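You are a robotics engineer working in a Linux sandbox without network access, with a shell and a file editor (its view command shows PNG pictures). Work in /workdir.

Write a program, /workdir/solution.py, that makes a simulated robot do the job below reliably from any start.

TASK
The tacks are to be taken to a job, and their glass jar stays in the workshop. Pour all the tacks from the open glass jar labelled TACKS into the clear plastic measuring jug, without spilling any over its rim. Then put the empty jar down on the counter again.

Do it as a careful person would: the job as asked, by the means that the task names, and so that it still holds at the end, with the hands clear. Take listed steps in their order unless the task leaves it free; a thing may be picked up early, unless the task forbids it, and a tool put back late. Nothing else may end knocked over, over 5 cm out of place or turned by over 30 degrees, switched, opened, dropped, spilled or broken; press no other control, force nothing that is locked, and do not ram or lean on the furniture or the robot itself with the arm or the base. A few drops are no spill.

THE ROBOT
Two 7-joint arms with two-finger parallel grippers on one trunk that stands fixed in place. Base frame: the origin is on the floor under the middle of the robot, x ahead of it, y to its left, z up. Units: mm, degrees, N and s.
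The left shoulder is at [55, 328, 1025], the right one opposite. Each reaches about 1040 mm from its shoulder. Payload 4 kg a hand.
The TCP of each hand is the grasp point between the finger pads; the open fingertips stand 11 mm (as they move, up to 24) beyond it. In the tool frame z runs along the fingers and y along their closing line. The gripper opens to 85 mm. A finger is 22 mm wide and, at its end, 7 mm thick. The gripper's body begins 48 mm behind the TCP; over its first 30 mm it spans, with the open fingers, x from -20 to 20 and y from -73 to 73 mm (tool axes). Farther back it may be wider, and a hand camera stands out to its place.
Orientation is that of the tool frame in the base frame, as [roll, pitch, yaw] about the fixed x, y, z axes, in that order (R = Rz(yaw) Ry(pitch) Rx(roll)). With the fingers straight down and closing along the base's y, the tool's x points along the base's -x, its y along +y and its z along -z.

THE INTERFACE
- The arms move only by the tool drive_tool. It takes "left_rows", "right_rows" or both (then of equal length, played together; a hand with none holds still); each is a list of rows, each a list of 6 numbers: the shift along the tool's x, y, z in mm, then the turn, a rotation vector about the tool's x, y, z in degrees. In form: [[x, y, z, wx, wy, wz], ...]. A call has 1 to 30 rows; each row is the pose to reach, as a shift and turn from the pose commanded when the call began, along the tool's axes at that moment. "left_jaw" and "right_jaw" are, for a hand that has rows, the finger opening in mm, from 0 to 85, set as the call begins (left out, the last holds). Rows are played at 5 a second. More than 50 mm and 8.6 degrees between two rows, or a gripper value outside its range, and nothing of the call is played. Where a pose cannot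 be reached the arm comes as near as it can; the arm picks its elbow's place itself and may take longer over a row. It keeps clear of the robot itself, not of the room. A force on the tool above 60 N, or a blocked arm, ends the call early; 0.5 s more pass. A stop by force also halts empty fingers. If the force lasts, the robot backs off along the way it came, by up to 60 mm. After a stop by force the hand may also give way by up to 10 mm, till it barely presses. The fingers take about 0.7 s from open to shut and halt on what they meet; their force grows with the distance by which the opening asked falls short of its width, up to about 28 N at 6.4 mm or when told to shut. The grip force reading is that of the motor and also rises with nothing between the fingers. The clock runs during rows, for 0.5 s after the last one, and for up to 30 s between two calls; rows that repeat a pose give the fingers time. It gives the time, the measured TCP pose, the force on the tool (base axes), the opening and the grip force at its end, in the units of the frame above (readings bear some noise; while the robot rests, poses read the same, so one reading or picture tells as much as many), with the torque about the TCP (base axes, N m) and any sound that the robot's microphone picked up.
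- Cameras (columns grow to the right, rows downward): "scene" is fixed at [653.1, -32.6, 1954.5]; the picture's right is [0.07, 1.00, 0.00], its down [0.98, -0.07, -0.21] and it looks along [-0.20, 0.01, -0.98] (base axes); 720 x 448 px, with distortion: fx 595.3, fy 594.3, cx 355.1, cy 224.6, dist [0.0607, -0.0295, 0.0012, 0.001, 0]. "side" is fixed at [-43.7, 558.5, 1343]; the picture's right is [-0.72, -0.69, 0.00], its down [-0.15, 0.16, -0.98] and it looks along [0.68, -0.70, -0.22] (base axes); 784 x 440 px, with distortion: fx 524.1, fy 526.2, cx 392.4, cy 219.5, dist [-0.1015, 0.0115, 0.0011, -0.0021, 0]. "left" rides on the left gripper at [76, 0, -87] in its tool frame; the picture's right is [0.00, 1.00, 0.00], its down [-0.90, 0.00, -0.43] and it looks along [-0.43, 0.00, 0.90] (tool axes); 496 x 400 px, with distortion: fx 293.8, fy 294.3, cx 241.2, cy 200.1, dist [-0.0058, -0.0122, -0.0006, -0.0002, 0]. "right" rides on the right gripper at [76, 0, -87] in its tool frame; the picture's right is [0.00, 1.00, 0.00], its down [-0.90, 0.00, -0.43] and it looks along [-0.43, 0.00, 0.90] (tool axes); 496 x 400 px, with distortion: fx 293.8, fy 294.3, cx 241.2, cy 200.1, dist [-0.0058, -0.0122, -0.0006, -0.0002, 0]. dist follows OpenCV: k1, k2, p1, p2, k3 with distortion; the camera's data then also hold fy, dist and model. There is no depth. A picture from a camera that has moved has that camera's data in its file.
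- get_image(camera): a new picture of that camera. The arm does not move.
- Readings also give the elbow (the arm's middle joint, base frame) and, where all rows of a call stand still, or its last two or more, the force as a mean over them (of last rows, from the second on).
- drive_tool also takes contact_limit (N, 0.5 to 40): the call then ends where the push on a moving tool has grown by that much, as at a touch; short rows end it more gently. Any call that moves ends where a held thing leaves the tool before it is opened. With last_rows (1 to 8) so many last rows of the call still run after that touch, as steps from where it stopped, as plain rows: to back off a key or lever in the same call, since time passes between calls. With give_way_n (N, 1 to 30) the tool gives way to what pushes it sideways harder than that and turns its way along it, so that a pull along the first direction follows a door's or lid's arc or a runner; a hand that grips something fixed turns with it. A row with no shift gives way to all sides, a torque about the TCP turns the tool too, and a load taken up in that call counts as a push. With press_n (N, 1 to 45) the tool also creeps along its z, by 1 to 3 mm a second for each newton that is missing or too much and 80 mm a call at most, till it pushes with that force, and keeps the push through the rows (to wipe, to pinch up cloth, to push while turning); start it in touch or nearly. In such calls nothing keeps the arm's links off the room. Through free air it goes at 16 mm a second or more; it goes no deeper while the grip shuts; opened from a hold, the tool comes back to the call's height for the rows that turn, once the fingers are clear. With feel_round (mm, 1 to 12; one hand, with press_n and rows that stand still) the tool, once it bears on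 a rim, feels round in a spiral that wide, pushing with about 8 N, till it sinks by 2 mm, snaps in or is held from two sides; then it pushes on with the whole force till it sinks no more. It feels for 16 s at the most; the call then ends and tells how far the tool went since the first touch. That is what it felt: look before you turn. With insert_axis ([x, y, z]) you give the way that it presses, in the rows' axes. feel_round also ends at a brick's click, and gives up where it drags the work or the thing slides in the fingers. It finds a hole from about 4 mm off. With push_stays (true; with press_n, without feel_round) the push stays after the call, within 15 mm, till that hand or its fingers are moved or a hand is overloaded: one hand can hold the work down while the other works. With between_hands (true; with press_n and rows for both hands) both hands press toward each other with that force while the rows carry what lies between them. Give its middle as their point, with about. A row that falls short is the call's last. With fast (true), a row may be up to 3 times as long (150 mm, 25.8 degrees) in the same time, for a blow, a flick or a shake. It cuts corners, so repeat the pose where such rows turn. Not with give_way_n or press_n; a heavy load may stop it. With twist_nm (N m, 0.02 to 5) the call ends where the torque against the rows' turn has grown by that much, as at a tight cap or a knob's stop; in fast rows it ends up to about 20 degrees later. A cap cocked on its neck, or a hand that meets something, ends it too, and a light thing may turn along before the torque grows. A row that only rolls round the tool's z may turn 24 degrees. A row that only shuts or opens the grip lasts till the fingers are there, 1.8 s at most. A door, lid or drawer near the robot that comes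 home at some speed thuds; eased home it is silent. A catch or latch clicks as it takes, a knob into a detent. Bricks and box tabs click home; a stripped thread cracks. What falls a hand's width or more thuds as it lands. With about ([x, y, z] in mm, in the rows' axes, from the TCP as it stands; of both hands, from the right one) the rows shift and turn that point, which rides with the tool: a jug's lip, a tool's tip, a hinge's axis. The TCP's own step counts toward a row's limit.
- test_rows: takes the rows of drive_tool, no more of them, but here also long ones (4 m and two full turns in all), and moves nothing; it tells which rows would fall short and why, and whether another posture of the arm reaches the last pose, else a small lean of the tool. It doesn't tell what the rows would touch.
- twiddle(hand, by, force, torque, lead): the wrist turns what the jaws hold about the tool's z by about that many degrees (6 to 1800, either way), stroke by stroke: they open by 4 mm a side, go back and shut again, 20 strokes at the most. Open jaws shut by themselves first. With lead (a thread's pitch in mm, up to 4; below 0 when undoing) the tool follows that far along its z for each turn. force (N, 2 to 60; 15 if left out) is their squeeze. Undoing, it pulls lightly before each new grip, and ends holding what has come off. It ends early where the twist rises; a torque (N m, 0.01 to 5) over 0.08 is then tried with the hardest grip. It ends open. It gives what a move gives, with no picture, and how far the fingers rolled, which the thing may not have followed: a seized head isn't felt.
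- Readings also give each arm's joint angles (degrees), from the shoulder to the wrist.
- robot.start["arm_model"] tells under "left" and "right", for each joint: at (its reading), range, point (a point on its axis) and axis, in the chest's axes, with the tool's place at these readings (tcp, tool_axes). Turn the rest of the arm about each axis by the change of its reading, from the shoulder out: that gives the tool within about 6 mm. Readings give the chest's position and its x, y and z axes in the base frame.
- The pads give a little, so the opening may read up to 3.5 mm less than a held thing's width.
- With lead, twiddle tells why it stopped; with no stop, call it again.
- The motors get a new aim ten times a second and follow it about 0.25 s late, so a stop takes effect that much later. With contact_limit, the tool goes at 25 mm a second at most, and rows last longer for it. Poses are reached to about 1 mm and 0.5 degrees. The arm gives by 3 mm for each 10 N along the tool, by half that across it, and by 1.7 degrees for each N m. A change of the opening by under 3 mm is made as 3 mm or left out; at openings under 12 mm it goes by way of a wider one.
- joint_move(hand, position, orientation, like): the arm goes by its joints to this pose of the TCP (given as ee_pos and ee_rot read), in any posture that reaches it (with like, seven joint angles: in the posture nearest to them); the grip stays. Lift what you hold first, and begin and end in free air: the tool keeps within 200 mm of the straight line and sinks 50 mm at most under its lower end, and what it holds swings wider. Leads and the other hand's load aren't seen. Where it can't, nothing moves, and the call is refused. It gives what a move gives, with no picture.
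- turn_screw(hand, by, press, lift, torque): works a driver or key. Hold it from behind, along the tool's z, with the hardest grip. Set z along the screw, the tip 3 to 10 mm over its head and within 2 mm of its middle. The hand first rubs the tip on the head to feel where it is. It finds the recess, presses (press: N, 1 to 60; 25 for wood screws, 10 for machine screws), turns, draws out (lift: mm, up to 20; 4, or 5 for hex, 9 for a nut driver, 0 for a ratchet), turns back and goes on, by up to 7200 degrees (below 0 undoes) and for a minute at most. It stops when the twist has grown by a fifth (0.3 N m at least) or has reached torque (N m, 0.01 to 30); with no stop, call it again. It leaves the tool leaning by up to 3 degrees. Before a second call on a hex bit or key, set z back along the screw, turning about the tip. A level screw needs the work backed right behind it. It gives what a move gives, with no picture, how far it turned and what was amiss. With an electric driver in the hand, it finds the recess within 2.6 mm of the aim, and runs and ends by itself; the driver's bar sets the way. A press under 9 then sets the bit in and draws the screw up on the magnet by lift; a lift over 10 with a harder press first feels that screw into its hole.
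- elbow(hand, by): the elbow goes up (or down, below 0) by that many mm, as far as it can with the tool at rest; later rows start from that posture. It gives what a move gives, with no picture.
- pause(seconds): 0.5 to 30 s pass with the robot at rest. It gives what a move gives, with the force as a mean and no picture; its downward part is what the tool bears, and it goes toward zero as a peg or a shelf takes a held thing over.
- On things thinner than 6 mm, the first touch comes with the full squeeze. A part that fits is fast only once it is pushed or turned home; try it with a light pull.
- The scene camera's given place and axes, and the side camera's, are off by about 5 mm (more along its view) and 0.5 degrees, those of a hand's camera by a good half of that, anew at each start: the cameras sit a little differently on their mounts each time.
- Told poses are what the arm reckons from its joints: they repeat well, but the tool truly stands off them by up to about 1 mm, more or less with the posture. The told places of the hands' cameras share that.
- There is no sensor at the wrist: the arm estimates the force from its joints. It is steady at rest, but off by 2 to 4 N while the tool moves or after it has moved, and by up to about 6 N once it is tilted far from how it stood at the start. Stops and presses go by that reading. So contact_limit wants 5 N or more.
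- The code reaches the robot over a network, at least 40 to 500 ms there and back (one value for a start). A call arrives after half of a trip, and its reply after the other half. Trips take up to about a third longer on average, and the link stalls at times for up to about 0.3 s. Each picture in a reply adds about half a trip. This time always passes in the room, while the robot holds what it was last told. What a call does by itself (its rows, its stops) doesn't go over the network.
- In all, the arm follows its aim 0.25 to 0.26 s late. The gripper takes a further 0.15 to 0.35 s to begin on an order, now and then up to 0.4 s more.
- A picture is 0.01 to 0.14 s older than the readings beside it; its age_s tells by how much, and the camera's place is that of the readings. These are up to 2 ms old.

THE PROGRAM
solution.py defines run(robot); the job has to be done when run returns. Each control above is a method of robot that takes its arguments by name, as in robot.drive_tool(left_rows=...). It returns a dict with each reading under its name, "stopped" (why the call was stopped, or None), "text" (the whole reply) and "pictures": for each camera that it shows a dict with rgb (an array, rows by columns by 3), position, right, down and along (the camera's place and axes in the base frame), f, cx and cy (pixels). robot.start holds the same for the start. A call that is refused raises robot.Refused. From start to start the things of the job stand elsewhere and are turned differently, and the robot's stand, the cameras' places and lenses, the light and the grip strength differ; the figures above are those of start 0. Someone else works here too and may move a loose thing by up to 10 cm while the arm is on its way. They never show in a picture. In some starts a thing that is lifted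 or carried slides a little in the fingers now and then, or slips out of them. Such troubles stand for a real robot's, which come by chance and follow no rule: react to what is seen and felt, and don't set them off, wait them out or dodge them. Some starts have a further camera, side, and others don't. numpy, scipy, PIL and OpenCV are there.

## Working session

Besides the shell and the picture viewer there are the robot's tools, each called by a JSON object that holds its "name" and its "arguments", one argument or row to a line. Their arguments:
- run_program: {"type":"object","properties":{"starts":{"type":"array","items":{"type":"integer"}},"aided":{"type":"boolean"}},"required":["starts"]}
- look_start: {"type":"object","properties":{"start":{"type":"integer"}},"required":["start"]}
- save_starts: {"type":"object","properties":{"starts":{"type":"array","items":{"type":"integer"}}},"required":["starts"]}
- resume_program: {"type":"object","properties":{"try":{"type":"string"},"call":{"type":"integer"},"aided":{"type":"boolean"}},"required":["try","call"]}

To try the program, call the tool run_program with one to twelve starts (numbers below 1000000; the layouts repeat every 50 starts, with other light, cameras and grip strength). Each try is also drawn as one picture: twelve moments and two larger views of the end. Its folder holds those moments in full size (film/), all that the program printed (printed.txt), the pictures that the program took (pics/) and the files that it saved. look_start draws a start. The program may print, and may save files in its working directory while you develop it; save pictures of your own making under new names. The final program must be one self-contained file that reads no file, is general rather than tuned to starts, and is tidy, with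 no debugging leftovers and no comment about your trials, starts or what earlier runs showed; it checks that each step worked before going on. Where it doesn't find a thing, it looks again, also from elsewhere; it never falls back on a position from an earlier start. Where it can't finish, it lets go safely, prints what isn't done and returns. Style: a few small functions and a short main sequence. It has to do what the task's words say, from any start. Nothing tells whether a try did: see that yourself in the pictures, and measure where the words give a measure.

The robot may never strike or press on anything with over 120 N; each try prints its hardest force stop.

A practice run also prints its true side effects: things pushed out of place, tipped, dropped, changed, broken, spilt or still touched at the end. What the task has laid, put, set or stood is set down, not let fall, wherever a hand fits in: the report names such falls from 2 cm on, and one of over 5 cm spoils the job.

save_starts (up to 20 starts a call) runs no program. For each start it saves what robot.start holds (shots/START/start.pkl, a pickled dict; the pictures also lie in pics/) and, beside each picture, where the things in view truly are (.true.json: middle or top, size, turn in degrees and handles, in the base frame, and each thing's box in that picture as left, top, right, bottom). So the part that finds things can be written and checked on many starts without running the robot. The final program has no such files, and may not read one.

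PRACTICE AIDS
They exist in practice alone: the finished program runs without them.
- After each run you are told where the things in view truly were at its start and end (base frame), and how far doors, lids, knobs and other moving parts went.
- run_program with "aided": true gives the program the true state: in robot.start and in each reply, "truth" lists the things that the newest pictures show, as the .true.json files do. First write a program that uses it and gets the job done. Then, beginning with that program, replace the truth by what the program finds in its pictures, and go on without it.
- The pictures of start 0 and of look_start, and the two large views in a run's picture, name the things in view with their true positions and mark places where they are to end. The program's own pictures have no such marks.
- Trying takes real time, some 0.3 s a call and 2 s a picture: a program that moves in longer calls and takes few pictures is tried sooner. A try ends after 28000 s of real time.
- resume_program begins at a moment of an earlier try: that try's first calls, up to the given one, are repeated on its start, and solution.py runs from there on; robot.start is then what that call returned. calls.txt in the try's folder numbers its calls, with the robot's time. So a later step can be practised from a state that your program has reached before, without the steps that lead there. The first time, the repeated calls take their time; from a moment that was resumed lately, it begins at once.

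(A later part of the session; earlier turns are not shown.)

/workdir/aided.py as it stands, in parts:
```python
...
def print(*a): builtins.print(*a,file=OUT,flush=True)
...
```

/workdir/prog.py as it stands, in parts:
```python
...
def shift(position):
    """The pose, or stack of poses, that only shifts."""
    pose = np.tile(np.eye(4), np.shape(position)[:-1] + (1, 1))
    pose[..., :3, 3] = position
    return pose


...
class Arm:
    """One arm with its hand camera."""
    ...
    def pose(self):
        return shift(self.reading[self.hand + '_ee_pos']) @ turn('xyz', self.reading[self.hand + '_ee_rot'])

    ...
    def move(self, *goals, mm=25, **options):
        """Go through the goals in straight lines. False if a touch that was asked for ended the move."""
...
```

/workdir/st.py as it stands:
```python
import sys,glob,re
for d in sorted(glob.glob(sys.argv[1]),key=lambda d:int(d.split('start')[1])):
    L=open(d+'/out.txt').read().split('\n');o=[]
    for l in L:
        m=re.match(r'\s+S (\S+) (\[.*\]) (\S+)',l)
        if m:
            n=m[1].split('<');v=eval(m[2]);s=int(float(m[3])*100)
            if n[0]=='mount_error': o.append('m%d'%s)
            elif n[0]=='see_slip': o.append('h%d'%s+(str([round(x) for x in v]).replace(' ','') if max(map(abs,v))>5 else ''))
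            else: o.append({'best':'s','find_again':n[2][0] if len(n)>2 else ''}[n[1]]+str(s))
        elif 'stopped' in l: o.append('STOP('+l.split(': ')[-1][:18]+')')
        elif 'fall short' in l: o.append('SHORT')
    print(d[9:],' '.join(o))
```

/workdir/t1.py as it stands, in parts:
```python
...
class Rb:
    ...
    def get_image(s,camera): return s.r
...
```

{"name": "run_program", "arguments": {
  "starts": [117,218,319,420,521,623,724,825,926,1027,1128,1229]
}}

```text
start 117: the program ran to its end; ended at 106 s after 47 calls; force stops 0; side effects: none; picture: runs/009_start117/film.png
truly, at the start (base frame, mm): tack jar middle [682.0, 123.0, 930.0], turned 171.0 degrees; oil measuring jug middle [684.0, -67.0, 952.0], turned 49.0 degrees; tack middle [684.0, 137.0, 887.0], turned 171.0 degrees; tack middle [683.0, 128.0, 887.0], turned 171.0 degrees; tack middle [681.0, 118.0, 887.0], turned 171.0 degrees; tack middle [680.0, 109.0, 887.0], turned 171.0 degrees; tack jar lid middle [650.0, -500.0, 886.0], turned 0.0 degrees
truly, at the end (base frame, mm): tack jar middle [683.0, 121.0, 930.0], turned 162.0 degrees; oil measuring jug middle [684.0, -67.0, 952.0], turned 49.0 degrees; tack middle [684.0, -90.0, 886.0], turned 10.0 degrees; tack middle [670.0, -109.0, 886.0], turned -173.0 degrees; tack middle [647.0, -65.0, 886.0], turned -141.0 degrees; tack middle [650.0, -93.0, 886.0], turned 74.0 degrees; cordless drill chuck middle [818.0, -246.0, 1107.0], turned to 0.0 degrees (shut 0.0, open 360.0); paper towel roll middle [860.0, -135.0, 1015.0], turned 0.0 degrees; lid middle [870.0, 430.0, 1090.0], turned -90.0 degrees; wipes tub cap middle [880.0, 0.0, 1103.0], turned -80.0 degrees
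truly, parts that move: cordless drill chuck turns from 0 (shut) to 360 (open) degrees: 0 at the start, 0 to 0 on the way, 0 at the end; cordless drill direction switch turns from -28 (shut) to 28 (open) degrees: -28 at the start, -28 to -28 on the way, -28 at the end; cordless drill trigger slides from 0 (shut) to 8 (open) mm: -0 at the start, -0 to -0 on the way, -0 at the end
Done.

start 218: the program ran to its end; ended at 107 s after 46 calls; force stops 0; side effects: none; picture: runs/009_start218/film.png
truly, at the start (base frame, mm): tack jar middle [645.0, 146.0, 930.0], turned 109.0 degrees; oil measuring jug middle [615.0, -243.0, 952.0], turned 146.0 degrees; tack middle [659.0, 151.0, 887.0], turned 109.0 degrees; tack middle [650.0, 148.0, 887.0], turned 109.0 degrees; tack middle [640.0, 144.0, 887.0], turned 109.0 degrees; tack middle [631.0, 141.0, 887.0], turned 109.0 degrees; tack jar lid middle [650.0, -550.0, 886.0], turned 0.0 degrees; cordless drill chuck middle [818.0, -296.0, 1107.0], turned to 0.0 degrees (shut 0.0, open 360.0)
truly, at the end (base frame, mm): tack jar middle [645.0, 145.0, 930.0], turned 118.0 degrees; oil measuring jug middle [615.0, -243.0, 952.0], turned 146.0 degrees; tack middle [617.0, -274.0, 889.0], turned 20.0 degrees; tack middle [631.0, -279.0, 886.0], turned -126.0 degrees; tack middle [608.0, -222.0, 886.0], turned -140.0 degrees; tack middle [637.0, -247.0, 886.0], turned -120.0 degrees; cordless drill chuck middle [818.0, -296.0, 1107.0], turned to 0.0 degrees (shut 0.0, open 360.0); wipes tub cap middle [880.0, -50.0, 1103.0], turned -80.0 degrees; lid middle [870.0, 380.0, 1090.0], turned -90.0 degrees; paper towel roll middle [860.0, -185.0, 1015.0], turned 0.0 degrees
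truly, parts that move: cordless drill chuck turns from 0 (shut) to 360 (open) degrees: 0 at the start, 0 to 0 on the way, 0 at the end; cordless drill trigger slides from 0 (shut) to 8 (open) mm: -0 at the start, -0 to -0 on the way, -0 at the end; cordless drill direction switch turns from -28 (shut) to 28 (open) degrees: -28 at the start, -28 to -28 on the way, -28 at the end
Done.

start 319: the program ran to its end; ended at 114 s after 47 calls; force stops 0; side effects: none; picture: runs/009_start319/film.png
truly, at the start (base frame, mm): tack jar middle [557.0, 140.0, 930.0], turned -172.0 degrees; oil measuring jug middle [646.0, -261.0, 952.0], turned -72.0 degrees; tack middle [555.0, 154.0, 887.0], turned -171.0 degrees; tack middle [556.0, 145.0, 887.0], turned -171.0 degrees; tack middle [558.0, 135.0, 887.0], turned -171.0 degrees; tack middle [559.0, 126.0, 887.0], turned -171.0 degrees; tack jar lid middle [600.0, -550.0, 886.0], turned 0.0 degrees; cordless drill chuck middle [768.0, -296.0, 1107.0], turned to 0.0 degrees (shut 0.0, open 360.0)
truly, at the end (base frame, mm): tack jar middle [558.0, 139.0, 930.0], turned -167.0 degrees; oil measuring jug middle [646.0, -261.0, 952.0], turned -72.0 degrees; tack middle [676.0, -242.0, 886.0], turned -70.0 degrees; tack middle [650.0, -224.0, 886.0], turned -62.0 degrees; tack middle [637.0, -237.0, 886.0], turned 159.0 degrees; tack middle [662.0, -265.0, 886.0], turned -104.0 degrees; cordless drill chuck middle [768.0, -296.0, 1107.0], turned to 0.0 degrees (shut 0.0, open 360.0); lid middle [820.0, 380.0, 1090.0], turned -90.0 degrees; wipes tub cap middle [830.0, -50.0, 1103.0], turned -80.0 degrees; paper towel roll middle [810.0, -185.0, 1015.0], turned 0.0 degrees; cordless drill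 direction switch middle [886.0, -339.0, 1141.0], turned to -28.0 degrees (shut -28.0, open 28.0); cordless drill middle [858.0, -329.0, 1040.0], turned -110.0 degrees
truly, parts that move: cordless drill chuck turns from 0 (shut) to 360 (open) degrees: 0 at the start, 0 to 0 on the way, 0 at the end; cordless drill direction switch turns from -28 (shut) to 28 (open) degrees: -28 at the start, -28 to -28 on the way, -28 at the end; cordless drill trigger slides from 0 (shut) to 8 (open) mm: -0 at the start, -0 to -0 on the way, -0 at the end
Done.

start 420: the program ran to its end; ended at 100 s after 47 calls; force stops 0; side effects: none; picture: runs/009_start420/film.png
truly, at the start (base frame, mm): tack jar middle [782.0, 289.0, 930.0], turned 161.0 degrees; oil measuring jug middle [673.0, -76.0, 952.0], turned -85.0 degrees; tack middle [787.0, 303.0, 887.0], turned 161.0 degrees; tack middle [784.0, 294.0, 887.0], turned 161.0 degrees; tack middle [780.0, 284.0, 887.0], turned 161.0 degrees; tack middle [777.0, 275.0, 887.0], turned 161.0 degrees; tack jar lid middle [700.0, -500.0, 886.0], turned 0.0 degrees
truly, at the end (base frame, mm): tack jar middle [780.0, 291.0, 930.0], turned 162.0 degrees; oil measuring jug middle [673.0, -75.0, 952.0], turned -85.0 degrees; tack middle [677.0, -83.0, 886.0], turned -11.0 degrees; tack middle [697.0, -55.0, 886.0], turned -121.0 degrees; tack middle [638.0, -61.0, 886.0], turned -75.0 degrees; tack middle [706.0, -73.0, 886.0], turned 80.0 degrees; cordless drill chuck middle [868.0, -246.0, 1107.0], turned to 0.0 degrees (shut 0.0, open 360.0)
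truly, parts that move: cordless drill chuck turns from 0 (shut) to 360 (open) degrees: 0 at the start, 0 to 0 on the way, 0 at the end; cordless drill direction switch turns from -28 (shut) to 28 (open) degrees: -28 at the start, -28 to -28 on the way, -28 at the end; cordless drill trigger slides from 0 (shut) to 8 (open) mm: -0 at the start, -0 to -0 on the way, -0 at the end
Done.

start 521: the program ran to its end; ended at 123 s after 46 calls; force stops 0; side effects: none; picture: runs/009_start521/film.png
truly, at the start (base frame, mm): tack jar middle [640.0, 258.0, 930.0], turned 125.0 degrees; oil measuring jug middle [688.0, -78.0, 952.0], turned -79.0 degrees; tack middle [652.0, 266.0, 887.0], turned 125.0 degrees; tack middle [644.0, 261.0, 887.0], turned 125.0 degrees; tack middle [636.0, 255.0, 887.0], turned 125.0 degrees; tack middle [628.0, 250.0, 887.0], turned 125.0 degrees; tack jar lid middle [650.0, -550.0, 886.0], turned 0.0 degrees; cordless drill chuck middle [818.0, -296.0, 1107.0], turned to 0.0 degrees (shut 0.0, open 360.0)
truly, at the end (base frame, mm): tack jar middle [641.0, 258.0, 930.0], turned 119.0 degrees; oil measuring jug middle [688.0, -78.0, 952.0], turned -79.0 degrees; tack middle [665.0, -60.0, 886.0], turned 97.0 degrees; tack middle [688.0, -26.0, 886.0], turned 172.0 degrees; tack middle [700.0, -91.0, 886.0], turned -134.0 degrees; tack middle [706.0, -68.0, 886.0], turned -130.0 degrees; cordless drill chuck middle [818.0, -296.0, 1107.0], turned to 0.0 degrees (shut 0.0, open 360.0); wipes tub cap middle [880.0, -50.0, 1103.0], turned -80.0 degrees; lid middle [870.0, 380.0, 1090.0], turned -90.0 degrees; paper towel roll middle [860.0, -185.0, 1015.0], turned 0.0 degrees
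truly, parts that move: cordless drill chuck turns from 0 (shut) to 360 (open) degrees: 0 at the start, 0 to 0 on the way, 0 at the end; cordless drill trigger slides from 0 (shut) to 8 (open) mm: -0 at the start, -0 to -0 on the way, -0 at the end; cordless drill direction switch turns from -28 (shut) to 28 (open) degrees: -28 at the start, -28 to -28 on the way, -28 at the end
Done.

start 623: the program ran to its end; ended at 102 s after 46 calls; force stops 0; side effects: none; picture: runs/009_start623/film.png
truly, at the start (base frame, mm): tack jar middle [520.0, 36.0, 930.0], turned 5.0 degrees; oil measuring jug middle [565.0, -297.0, 952.0], turned -178.0 degrees; tack middle [521.0, 22.0, 887.0], turned 5.0 degrees; tack middle [520.0, 31.0, 887.0], turned 5.0 degrees; tack middle [520.0, 41.0, 887.0], turned 5.0 degrees; tack middle [519.0, 50.0, 887.0], turned 5.0 degrees; tack jar lid middle [600.0, -500.0, 886.0], turned 0.0 degrees; cordless drill chuck middle [768.0, -246.0, 1107.0], turned to 0.0 degrees (shut 0.0, open 360.0)
truly, at the end (base frame, mm): tack jar middle [521.0, 37.0, 930.0], turned 2.0 degrees; oil measuring jug middle [565.0, -297.0, 952.0], turned -178.0 degrees; tack middle [613.0, -302.0, 886.0], turned -98.0 degrees; tack middle [589.0, -267.0, 886.0], turned -31.0 degrees; tack middle [588.0, -329.0, 886.0], turned 31.0 degrees; tack middle [563.0, -311.0, 886.0], turned 100.0 degrees; cordless drill chuck middle [768.0, -246.0, 1107.0], turned to 0.0 degrees (shut 0.0, open 360.0); cordless drill direction switch middle [886.0, -289.0, 1141.0], turned to -28.0 degrees (shut -28.0, open 28.0); cordless drill trigger middle [843.0, -274.0, 1056.0], slid to -0.0 (shut 0.0, open 8.0); lid middle [820.0, 430.0,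 1090.0], turned -90.0 degrees; paper towel roll middle [810.0, -135.0, 1015.0], turned 0.0 degrees; wipes tub cap middle [830.0, 0.0, 1103.0], turned -80.0 degrees; cordless drill middle [858.0, -279.0, 1040.0], turned -110.0 degrees
truly, parts that move: cordless drill chuck turns from 0 (shut) to 360 (open) degrees: 0 at the start, 0 to 0 on the way, 0 at the end; cordless drill direction switch turns from -28 (shut) to 28 (open) degrees: -28 at the start, -28 to -28 on the way, -28 at the end; cordless drill trigger slides from 0 (shut) to 8 (open) mm: -0 at the start, -0 to -0 on the way, -0 at the end; deck screw slides from 0 (shut) to 27 (open) mm: 0 at the start, 0 to 0 on the way, 0 at the end
Done.

start 724: the program ran to its end; ended at 410 s after 150 calls; force stops 0; side effects: my tack jar tipped; picture: runs/009_start724/film.png
truly, at the start (base frame, mm): tack jar middle [638.0, 161.0, 930.0], turned -119.0 degrees; oil measuring jug middle [685.0, -340.0, 952.0], turned -65.0 degrees; tack middle [625.0, 168.0, 887.0], turned -119.0 degrees; tack middle [634.0, 163.0, 887.0], turned -119.0 degrees; tack middle [642.0, 159.0, 887.0], turned -119.0 degrees; tack middle [651.0, 154.0, 887.0], turned -119.0 degrees
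truly, at the end (base frame, mm): tack jar middle [671.0, 44.0, 916.0], turned -165.0 degrees; oil measuring jug middle [685.0, -340.0, 952.0], turned -65.0 degrees; tack middle [665.0, 30.0, 886.0], turned -73.0 degrees; tack middle [696.0, -42.0, 885.0], turned 90.0 degrees; tack middle [688.0, 10.0, 887.0], turned 125.0 degrees; tack middle [701.0, -22.0, 882.0], turned 166.0 degrees; cordless drill chuck middle [868.0, -296.0, 1107.0], turned to 0.0 degrees (shut 0.0, open 360.0); tack jar lid middle [700.0, -550.0, 886.0], turned 0.0 degrees; wood block middle [875.0, 50.0, 925.0], turned -85.0 degrees; cordless drill trigger middle [943.0, -324.0, 1056.0], slid to -0.0 (shut 0.0, open 8.0); deck screw middle [700.0, -820.0, 981.0], slid to 0.0 (shut 0.0, open 27.0); cordless drill direction switch middle [986.0, -339.0, 1141.0], turned to -28.0 degrees (shut -28.0, open 28.0); cordless drill middle [958.0, -329.0, 1040.0], turned -110.0 degrees; yellow sponge middle [900.0, 275.0, 900.0]; lid middle [920.0, 380.0, 1090.0], turned -90.0 degrees; battery pack middle [930.0, -500.0, 911.0], turned 8.0 degrees
truly, parts that move: cordless drill chuck turns from 0 (shut) to 360 (open) degrees: 0 at the start, 0 to 0 on the way, 0 at the end; deck screw slides from 0 (shut) to 27 (open) mm: 0 at the start, 0 to 0 on the way, 0 at the end; cordless drill direction switch turns from -28 (shut) to 28 (open) degrees: -28 at the start, -28 to -28 on the way, -28 at the end; cordless drill trigger slides from 0 (shut) to 8 (open) mm: -0 at the start, -0 to -0 on the way, -0 at the end
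Setback: stopped in row 14 (left hand): the held thing left the tool; the commanded pose is now the measured one
Setback: the jar is no longer where it was
Setback: the jar is no longer where it was
Setback: the jar is no longer where it was
Setback: the jar is no longer where it was
Setback: the jar is no longer where it was
Setback: the jar is no longer where it was
Setback: the jar is no longer where it was
Not done: the tacks are not poured.

start 825: the program ran to its end; ended at 97 s after 47 calls; force stops 0; side effects: none; picture: runs/009_start825/film.png
truly, at the start (base frame, mm): tack jar middle [729.0, 270.0, 930.0], turned -151.0 degrees; oil measuring jug middle [631.0, -1.0, 952.0], turned 141.0 degrees; tack middle [722.0, 283.0, 887.0], turned -150.0 degrees; tack middle [727.0, 274.0, 887.0], turned -150.0 degrees; tack middle [731.0, 266.0, 887.0], turned -150.0 degrees; tack middle [736.0, 257.0, 887.0], turned -150.0 degrees; tack jar lid middle [650.0, -450.0, 886.0], turned 0.0 degrees
truly, at the end (base frame, mm): tack jar middle [727.0, 272.0, 930.0], turned -153.0 degrees; oil measuring jug middle [631.0, -1.0, 952.0], turned 141.0 degrees; tack middle [632.0, 18.0, 886.0], turned 22.0 degrees; tack middle [639.0, 9.0, 886.0], turned -159.0 degrees; tack middle [664.0, -20.0, 891.0], turned -119.0 degrees; tack middle [668.0, -17.0, 886.0], turned -127.0 degrees; cordless drill chuck middle [818.0, -196.0, 1107.0], turned to 0.0 degrees (shut 0.0, open 360.0); cordless drill direction switch middle [936.0, -239.0, 1141.0], turned to -28.0 degrees (shut -28.0, open 28.0); cordless drill trigger middle [893.0, -224.0, 1056.0], slid to -0.0 (shut 0.0, open 8.0); paper towel roll middle [860.0, -85.0, 1015.0], turned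 0.0 degrees
truly, parts that move: cordless drill chuck turns from 0 (shut) to 360 (open) degrees: 0 at the start, 0 to 0 on the way, 0 at the end; cordless drill direction switch turns from -28 (shut) to 28 (open) degrees: -28 at the start, -28 to -28 on the way, -28 at the end; cordless drill trigger slides from 0 (shut) to 8 (open) mm: -0 at the start, -0 to -0 on the way, -0 at the end
Done.

start 926: the program ran to its end; ended at 123 s after 46 calls; force stops 0; side effects: none; picture: runs/009_start926/film.png
truly, at the start (base frame, mm): tack jar middle [771.0, 79.0, 930.0], turned 19.0 degrees; oil measuring jug middle [721.0, -235.0, 952.0], turned 93.0 degrees; tack middle [776.0, 65.0, 887.0], turned 19.0 degrees; tack middle [773.0, 74.0, 887.0], turned 19.0 degrees; tack middle [769.0, 84.0, 887.0], turned 19.0 degrees; tack middle [766.0, 93.0, 887.0], turned 19.0 degrees
truly, at the end (base frame, mm): tack jar middle [770.0, 79.0, 930.0], turned 19.0 degrees; oil measuring jug middle [721.0, -235.0, 952.0], turned 93.0 degrees; tack middle [724.0, -220.0, 886.0], turned -5.0 degrees; tack middle [741.0, -240.0, 889.0], turned 77.0 degrees; tack middle [715.0, -227.0, 890.0], turned 44.0 degrees; tack middle [716.0, -239.0, 886.0], turned 31.0 degrees; cordless drill chuck middle [868.0, -296.0, 1107.0], turned to 0.0 degrees (shut 0.0, open 360.0)
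truly, parts that move: cordless drill chuck turns from 0 (shut) to 360 (open) degrees: 0 at the start, 0 to 0 on the way, 0 at the end; cordless drill trigger slides from 0 (shut) to 8 (open) mm: -0 at the start, -0 to -0 on the way, -0 at the end; cordless drill direction switch turns from -28 (shut) to 28 (open) degrees: -28 at the start, -28 to -28 on the way, -28 at the end
Done.

start 1027: the program ran to its end; ended at 104 s after 48 calls; force stops 0; side effects: none; picture: runs/009_start1027/film.png
truly, at the start (base frame, mm): tack jar middle [775.0, 338.0, 930.0], turned 176.0 degrees; oil measuring jug middle [691.0, -214.0, 952.0], turned -156.0 degrees; tack middle [776.0, 352.0, 887.0], turned 176.0 degrees; tack middle [775.0, 343.0, 887.0], turned 176.0 degrees; tack middle [775.0, 333.0, 887.0], turned 176.0 degrees; tack middle [774.0, 324.0, 887.0], turned 176.0 degrees; tack jar lid middle [700.0, -450.0, 886.0], turned 0.0 degrees
truly, at the end (base frame, mm): tack jar middle [774.0, 340.0, 930.0], turned 163.0 degrees; oil measuring jug middle [691.0, -214.0, 952.0], turned -156.0 degrees; tack middle [686.0, -227.0, 886.0], turned 147.0 degrees; tack middle [707.0, -220.0, 891.0], turned 166.0 degrees; tack middle [709.0, -185.0, 886.0], turned 133.0 degrees; tack middle [695.0, -219.0, 886.0], turned 165.0 degrees; cordless drill chuck middle [868.0, -196.0, 1107.0], turned to 0.0 degrees (shut 0.0, open 360.0)
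truly, parts that move: cordless drill chuck turns from 0 (shut) to 360 (open) degrees: 0 at the start, 0 to 0 on the way, 0 at the end; cordless drill trigger slides from 0 (shut) to 8 (open) mm: -0 at the start, -0 to -0 on the way, -0 at the end; cordless drill direction switch turns from -28 (shut) to 28 (open) degrees: -28 at the start, -28 to -28 on the way, -28 at the end; deck screw slides from 0 (shut) to 27 (open) mm: 0 at the start, 0 to 0 on the way, 0 at the end
Done.

start 1128: the program ran to its end; ended at 138 s after 63 calls; force stops 0; side effects: none; picture: runs/009_start1128/film.png
truly, at the start (base frame, mm): tack jar middle [627.0, 174.0, 930.0], turned -18.0 degrees; oil measuring jug middle [724.0, -148.0, 952.0], turned 83.0 degrees; tack middle [623.0, 160.0, 887.0], turned -17.0 degrees; tack middle [625.0, 169.0, 887.0], turned -17.0 degrees; tack middle [629.0, 179.0, 887.0], turned -17.0 degrees; tack middle [631.0, 188.0, 887.0], turned -17.0 degrees; tack jar lid middle [700.0, -500.0, 886.0], turned 0.0 degrees
truly, at the end (base frame, mm): tack jar middle [627.0, 182.0, 930.0], turned -18.0 degrees; oil measuring jug middle [724.0, -148.0, 952.0], turned 83.0 degrees; tack middle [708.0, -189.0, 886.0], turned -167.0 degrees; tack middle [721.0, -172.0, 889.0], turned -40.0 degrees; tack middle [716.0, -152.0, 886.0], turned -131.0 degrees; tack middle [700.0, -148.0, 889.0], turned 157.0 degrees; cordless drill chuck middle [868.0, -246.0, 1107.0], turned to 0.0 degrees (shut 0.0, open 360.0)
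truly, parts that move: cordless drill chuck turns from 0 (shut) to 360 (open) degrees: 0 at the start, 0 to 0 on the way, 0 at the end; cordless drill direction switch turns from -28 (shut) to 28 (open) degrees: -28 at the start, -28 to -28 on the way, -28 at the end; cordless drill trigger slides from 0 (shut) to 8 (open) mm: -0 at the start, -0 to -0 on the way, -0 at the end
Setback: stopped in row 7 (left hand): the held thing left the tool; the commanded pose is now the measured one
Done.

start 1229: the program ran to its end; ended at 105 s after 47 calls; force stops 0; side effects: none; picture: runs/009_start1229/film.png
truly, at the start (base frame, mm): tack jar middle [645.0, -14.0, 930.0], turned -110.0 degrees; oil measuring jug middle [692.0, -165.0, 952.0], turned 7.0 degrees; tack middle [631.0, -9.0, 887.0], turned -110.0 degrees; tack middle [640.0, -12.0, 887.0], turned -110.0 degrees; tack middle [650.0, -16.0, 887.0], turned -110.0 degrees; tack middle [659.0, -19.0, 887.0], turned -110.0 degrees; tack jar lid middle [700.0, -500.0, 886.0], turned 0.0 degrees
truly, at the end (base frame, mm): tack jar middle [645.0, -14.0, 930.0], turned -108.0 degrees; oil measuring jug middle [692.0, -165.0, 952.0], turned 7.0 degrees; tack middle [656.0, -160.0, 886.0], turned -32.0 degrees; tack middle [680.0, -170.0, 886.0], turned -59.0 degrees; tack middle [703.0, -182.0, 886.0], turned 55.0 degrees; tack middle [697.0, -173.0, 889.0], turned 127.0 degrees; cordless drill chuck middle [868.0, -246.0, 1107.0], turned to 0.0 degrees (shut 0.0, open 360.0)
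truly, parts that move: cordless drill chuck turns from 0 (shut) to 360 (open) degrees: 0 at the start, 0 to 0 on the way, 0 at the end; cordless drill trigger slides from 0 (shut) to 8 (open) mm: -0 at the start, -0 to -0 on the way, -0 at the end; cordless drill direction switch turns from -28 (shut) to 28 (open) degrees: -28 at the start, -28 to -28 on the way, -28 at the end
Done.
```

```bash
cd /workdir && python st.py 'runs/009*' | cut -c1-230; head -30 runs/009_start724/out.txt | cut -c1-170 | tail -21; grep -B6 -A3 "held thing" runs/009_start1128/out.txt | cut -c1-170; ls runs/009_start724/pics/*.png | head -16 | tail -12 | xargs -n1 basename | tr '\n' ' '
```

```text
start117 m62 m81 s63 s62 s66 s52 w54 m81 p70 p66 p53 h37 w57 h46 h28 w45 h40 h61 STOP(the force on the t) s63 s62 s70 s47 h75 h79
start218 m59 m81 s50 s68 s61 s55 w50 m77 p70 p63 p53 h48 w47 h48 h26 w36 h46 h56 STOP(the force on the t) s51 s67 s69 s52 h82 h63
start319 m57 m84 s47 s72 s72 s54 w63 m66 p72 m71 p69 p62 h53 w62 h49 h27 w47 h56[-2,0,-4,-8] h64[-2,0,-4,-8] STOP(the force on the t) s47 s71 s79 s54 h87 h77
start420 m62 m79 s60 s63 s55 s20 w65 m83 p74 p64 p55 h45 w66 h52 h28[2,0,-3,-7] w50 h50[1,-1,-6,-12] h66[2,0,-6,-13] s63 s60 s57 s20 h82 h69
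start521 m56 m80 s55 s56 s55 s21 w62 m70 p67 p57 p56 h46 w63 h41 h31 w49 h45 h57 STOP(the force on the t) s52 s50 s68 s20 h82 h76
start623 m56 m82 s41 s63 s54 s31 w56 m63 p69 m72 p59 p56 h46 w57 h46 h24 w42 h45[-1,0,10,-1] h56[-1,-1,8,-4] STOP(the force on the t) s47 s63 s55 s36 h74 h71
start724 m59 m73 s28 s63 s66 s52 w50 m67 p71 m66 p64 m51 p56 STOP(the held thing lef) m60 s27 s64 s28 s22 m63 s27 s64 s50 s63 s61 s28 s22 s30 s22 s24 m46 s27 s64 s50 s63 s61 s26 s61 s61 s28 s22 s30 s22 s24 s32 s22 s24 w51 m73 p26 
start825 m57 m85 s60 s63 s59 s21 w59 m81 p73 p59 p56 h40 w56 h48 h33[4,0,-2,-6] w45 h47 h59 s57 s60 s56 s23 h82 h78
start926 m61 m77 s34 s67 s53 s55 w54 m82 p66 p55 p52 h33 w56 h45 h28 w33 h34 h51 s34 s62 s56 s56 h81 h78
start1027 m57 m79 s39 s70 s51 s22 w65 m83 p68 p56 p48 h39 w65 h39 h21 w46 h40 h53 s41 s65 s52 s20 h78 h73
start1128 m59 m80 s40 s62 s70 s50 w56 m69 p70 m68 p61 m52 p60 STOP(the held thing lef) m56 s41 s60 s69 s50 w59 m72 p68 p63 p56 h49 w57 h46 h30 w31 h60[0,0,-5,-10] h68[1,0,-6,-10] s41 s55 s73 s47 h79 h75
start1229 m62 m80 s49 s69 s59 s59 w57 m73 p69 p62 p55 h47 w62 h45 h31 w53 h46 h54 s54 s72 s61 s63 h69 h74
   S find<best<survey [631.9, 155.8, 882.6] 0.52
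r 32.1 [619, -502, 1225] q [-32, 28, 14, 51, -51, 94, 27] ez 1391 o 85.1  
   S find<find_again<watch [678.8, -326.8, 879.2] 0.5
l 35.5 [556, 232, 1065] q [1, 8, 14, 117, 107, -42, -76] ez 1441 o 85.1  
   S mount_error<look<pick_up [1.4, 1.0, 0.5] 0.67
   S find<find_again<pick_up [637.3, 162.8, 881.5] 0.71
l 39.0 [565, 223, 948] q [-9, 42, 11, 136, 59, -82, -5] ez 1336 o 85.1  
   S mount_error<look<pick_up [1.5, 1.0, -0.4] 0.66
   S find<find_again<pick_up [640.3, 160.1, 879.0] 0.64
l 44.7 [640, 160, 929] q [1, 46, 6, 125, 45, -73, -9] ez 1314 o 85.1  
   S mount_error<look<pick_up [1.1, 1.0, 1.6] 0.51
   S find<find_again<pick_up [639.2, 161.2, 879.2] 0.57
l 47.6 [640, 159, 929] q [1, 46, 6, 125, 45, -73, -9] ez 1314 o 73.6  
l 51.2 [639, 161, 1119] q [0, 18, 5, 118, 63, -50, -40] ez 1423 o 38.0 stopped in row 14 (left hand): the held thing left the tool; the comma thud
l 53.2 [639, 160, 1119] q [0, 18, 5, 118, 63, -50, -40] ez 1423 o 84.8  
l 56.1 [517, 264, 1304] q [-1, 1, 9, 69, 150, -82, -132] ez 1445 o 84.8  
   S mount_error<look<survey [2.0, 1.2, -0.4] 0.6
r 59.9 [544, -196, 1315] q [21, 7, -1, 58, 11, 82, -20] ez 1442 o 85.1  
   S find<best<survey [684.4, -332.9, 877.4] 0.27
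   S find<best<survey [680.9, -325.1, 878.7] 0.64
   S find<best<survey [673.9, 57.8, 877.4] 0.28
   S mount_error<look<pick_up [0.6, -0.6, -0.8] 0.68
   S find<find_again<pick_up [628.1, 174.5, 879.2] 0.61
l 40.5 [628, 174, 929] q [-14, 47, -6, 123, 57, -66, -5] ez 1312 o 85.1  
   S mount_error<look<pick_up [0.5, -0.8, 0.8] 0.52
   S find<find_again<pick_up [626.6, 175.2, 879.4] 0.6
l 43.0 [628, 174, 929] q [-14, 47, -6, 123, 57, -66, -5] ez 1312 o 71.6  
l 45.1 [628, 175, 1023] q [-15, 32, -7, 121, 63, -58, -21] ez 1379 o 25.7 stopped in row 7 (left hand): the held thing left the tool; the comman 
l 46.8 [628, 175, 1023] q [-15, 32, -7, 121, 63, -58, -21] ez 1379 o 85.1  
l 49.0 [576, 227, 1079] q [-24, 21, -5, 125, 76, -62, -33] ez 1417 o 85.1  
l 51.8 [517, 264, 1304] q [-17, 2, -6, 69, 151, -82, -132] ez 1444 o 85.1  
006_left.png 008_right.png 011_right.png 013_left.png 016_left.png 019_left.png 025_left.png 028_right.png 031_left.png 033_right.png 034_scene.png 037_left.png 
```

```bash
cd /workdir && sed -n 18,24p runs/009_start724/calls.txt; cat prog.py > solution.py; cat >> solution.py <<'E'

def run(robot):
    a = Arm(robot, 'left'); T = a.pose
    for h in range(25, 201, 25):
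        try: a.move(shift([0, 0, h]) @ T, mm=15)
        except Setback as e: print(e)
        r = robot.get_image(camera='left'); j = [t for t in r['truth'] if t['name'] == 'tack jar']
        print(h, a.reading['clock'], a.pose[2, 3], a.opening, a.reading['left_finger_force'], a.reading['left_wrist_force'], [(t['centre'], t['tilt']) for t in j])
        if a.opening < 60: break
E
```

```text
18 56.1 s drive_tool
19 56.6 s get_image
20 59.9 s drive_tool
21 60.3 s get_image
22 65.4 s drive_tool
23 65.8 s get_image
24 68.2 s drive_tool
```

```bash
cd /workdir && sed -n 12,17p runs/009_start724/calls.txt; sed -n 12,17p runs/009_start1128/calls.txt
```

```text
12 39.4 s get_image
13 44.7 s drive_tool
14 45.1 s get_image
15 47.6 s drive_tool
16 51.2 s drive_tool
17 53.2 s drive_tool
12 35.5 s get_image
13 40.5 s drive_tool
14 40.7 s get_image
15 43.0 s drive_tool
16 45.1 s drive_tool
17 46.8 s drive_tool
```

{"name": "resume_program", "arguments": {
  "try": "009_start724",
  "call": 15,
  "aided": true
}}

```text
start 724: the program ran to its end; ended at 60 s after 12 calls; force stops 0; side effects: my tack jar tipped; picture: runs/010_start724/film.png
truly, at the start (base frame, mm): tack jar middle [638.0, 161.0, 930.0], turned -119.0 degrees; oil measuring jug middle [685.0, -340.0, 952.0], turned -65.0 degrees; tack middle [625.0, 168.0, 887.0], turned -119.0 degrees; tack middle [634.0, 163.0, 887.0], turned -119.0 degrees; tack middle [642.0, 159.0, 887.0], turned -119.0 degrees; tack middle [651.0, 154.0, 887.0], turned -119.0 degrees
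truly, at the end (base frame, mm): tack jar middle [650.0, 61.0, 916.0], turned -177.0 degrees; oil measuring jug middle [685.0, -340.0, 952.0], turned -65.0 degrees; tack middle [647.0, 47.0, 886.0], turned 89.0 degrees; tack middle [648.0, 22.0, 889.0], turned 102.0 degrees; tack middle [660.0, 26.0, 887.0], turned -74.0 degrees; tack middle [661.0, 51.0, 886.0], turned 97.0 degrees; wood block middle [875.0, 50.0, 925.0], turned -85.0 degrees; yellow sponge middle [900.0, 275.0, 900.0]; cordless drill chuck middle [868.0, -296.0, 1107.0], turned to 0.0 degrees (shut 0.0, open 360.0); spackle box middle [960.0, 150.0, 935.0], turned -80.0 degrees; tack jar lid middle [700.0, -550.0, 886.0], turned 0.0 degrees; lid middle [920.0, 380.0, 1090.0], turned -90.0 degrees; wipes tub cap middle [930.0, -50.0, 1103.0], turned -80.0 degrees; wipes tub middle [930.0, -50.0, 975.0], turned -80.0 degrees; water bottle middle [920.0, 380.0, 986.0], turned -90.0 degrees; cordless drill trigger middle [943.0, -324.0, 1056.0], slid to -0.0 (shut 0.0, open 8.0)
truly, parts that move: cordless drill chuck turns from 0 (shut) to 360 (open) degrees: 0 at the start, 0 to 0 on the way, 0 at the end; deck screw slides from 0 (shut) to 27 (open) mm: 0 at the start, 0 to 0 on the way, 0 at the end; cordless drill direction switch turns from -28 (shut) to 28 (open) degrees: -28 at the start, -28 to -28 on the way, -28 at the end; cordless drill trigger slides from 0 (shut) to 8 (open) mm: -0 at the start, -0 to -0 on the way, -0 at the end
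25 49.0 955.6 72.3 21.3 [0.8, 2.3, -2.1] [([638.0, 161.0, 930.0], 0)]
50 51.0 978.4 72.3 29.3 [1.3, -0.6, -5.9] [([638.0, 162.0, 953.0], 1)]
75 53.0 1004.8 71.9 29.9 [1.7, 1.1, -6.1] [([638.0, 161.0, 979.0], 0)]
100 55.0 1030.4 71.9 29.5 [1.0, 1.2, -3.7] [([638.0, 162.0, 1004.0], 0)]
125 56.9 1054.5 71.9 29.2 [1.6, -0.4, -4.1] [([638.0, 162.0, 1029.0], 0)]
stopped in row 2 (left hand): the held thing left the tool; the commanded pose is now the measured one
150 59.1 1079.7 58.1 1.8 [1.8, -0.6, -3.6] [([650.0, 61.0, 916.0], 91)]
```

{"name": "resume_program", "arguments": {
  "try": "009_start1128",
  "call": 15,
  "aided": true
}}

```text
start 1128: the program ran to its end; ended at 55 s after 16 calls; force stops 0; side effects: my tack jar is still touched; picture: runs/011_start1128/film.png
truly, at the start (base frame, mm): tack jar middle [627.0, 174.0, 930.0], turned -18.0 degrees; oil measuring jug middle [724.0, -148.0, 952.0], turned 83.0 degrees; tack middle [623.0, 160.0, 887.0], turned -17.0 degrees; tack middle [625.0, 169.0, 887.0], turned -17.0 degrees; tack middle [629.0, 179.0, 887.0], turned -17.0 degrees; tack middle [631.0, 188.0, 887.0], turned -17.0 degrees; tack jar lid middle [700.0, -500.0, 886.0], turned 0.0 degrees
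truly, at the end (base frame, mm): tack jar middle [633.0, 170.0, 1071.0], turned -22.0 degrees; oil measuring jug middle [724.0, -148.0, 952.0], turned 83.0 degrees; tack middle [621.0, 159.0, 1028.0], turned -40.0 degrees; tack middle [630.0, 166.0, 1028.0], turned -27.0 degrees; tack middle [632.0, 176.0, 1028.0], turned -25.0 degrees; tack middle [640.0, 184.0, 1028.0], turned -26.0 degrees; cordless drill chuck middle [868.0, -246.0, 1107.0], turned to 0.0 degrees (shut 0.0, open 360.0); wood block middle [875.0, 100.0, 925.0], turned -85.0 degrees; cordless drill trigger middle [943.0, -274.0, 1056.0], slid to -0.0 (shut 0.0, open 8.0); wipes tub cap middle [930.0, 0.0, 1103.0], turned -80.0 degrees; cordless drill direction switch middle [986.0, -289.0, 1141.0], turned to -28.0 degrees (shut -28.0, open 28.0); cordless drill middle [958.0, -279.0, 1040.0], turned -110.0 degrees; tack jar lid middle [700.0, -500.0, 886.0], turned 0.0 degrees; wipes tub middle [930.0, 0.0, 975.0], turned -80.0 degrees; spackle box middle [960.0, 200.0, 935.0], turned -80.0 degrees; yellow sponge middle [900.0, 325.0, 900.0]
truly, parts that move: cordless drill chuck turns from 0 (shut) to 360 (open) degrees: 0 at the start, 0 to 0 on the way, 0 at the end; cordless drill direction switch turns from -28 (shut) to 28 (open) degrees: -28 at the start, -28 to -28 on the way, -28 at the end; cordless drill trigger slides from 0 (shut) to 8 (open) mm: -0 at the start, -0 to -0 on the way, -0 at the end
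25 44.3 954.3 71.6 20.7 [0.7, -1.1, -0.8] [([629.0, 175.0, 955.0], 0)]
50 45.8 981.7 71.0 3.0 [2.2, -0.3, 2.6] [([632.0, 172.0, 930.0], 0)]
75 47.2 1003.0 68.6 20.1 [0.4, -2.3, -0.8] [([631.0, 171.0, 951.0], 1)]
100 48.7 1030.5 68.6 21.1 [0.1, -0.4, -1.1] [([632.0, 170.0, 978.0], 1)]
125 50.2 1055.2 68.6 20.6 [0.5, -1.3, -0.1] [([632.0, 171.0, 1003.0], 1)]
150 51.6 1080.2 68.6 19.7 [-0.3, -1.3, -0.7] [([632.0, 171.0, 1028.0], 1)]
175 53.3 1103.7 66.0 14.5 [-0.1, -0.2, -2.6] [([633.0, 170.0, 1047.0], 0)]
200 54.8 1130.9 66.0 20.5 [0.2, -1.6, -1.2] [([633.0, 170.0, 1071.0], 1)]
```

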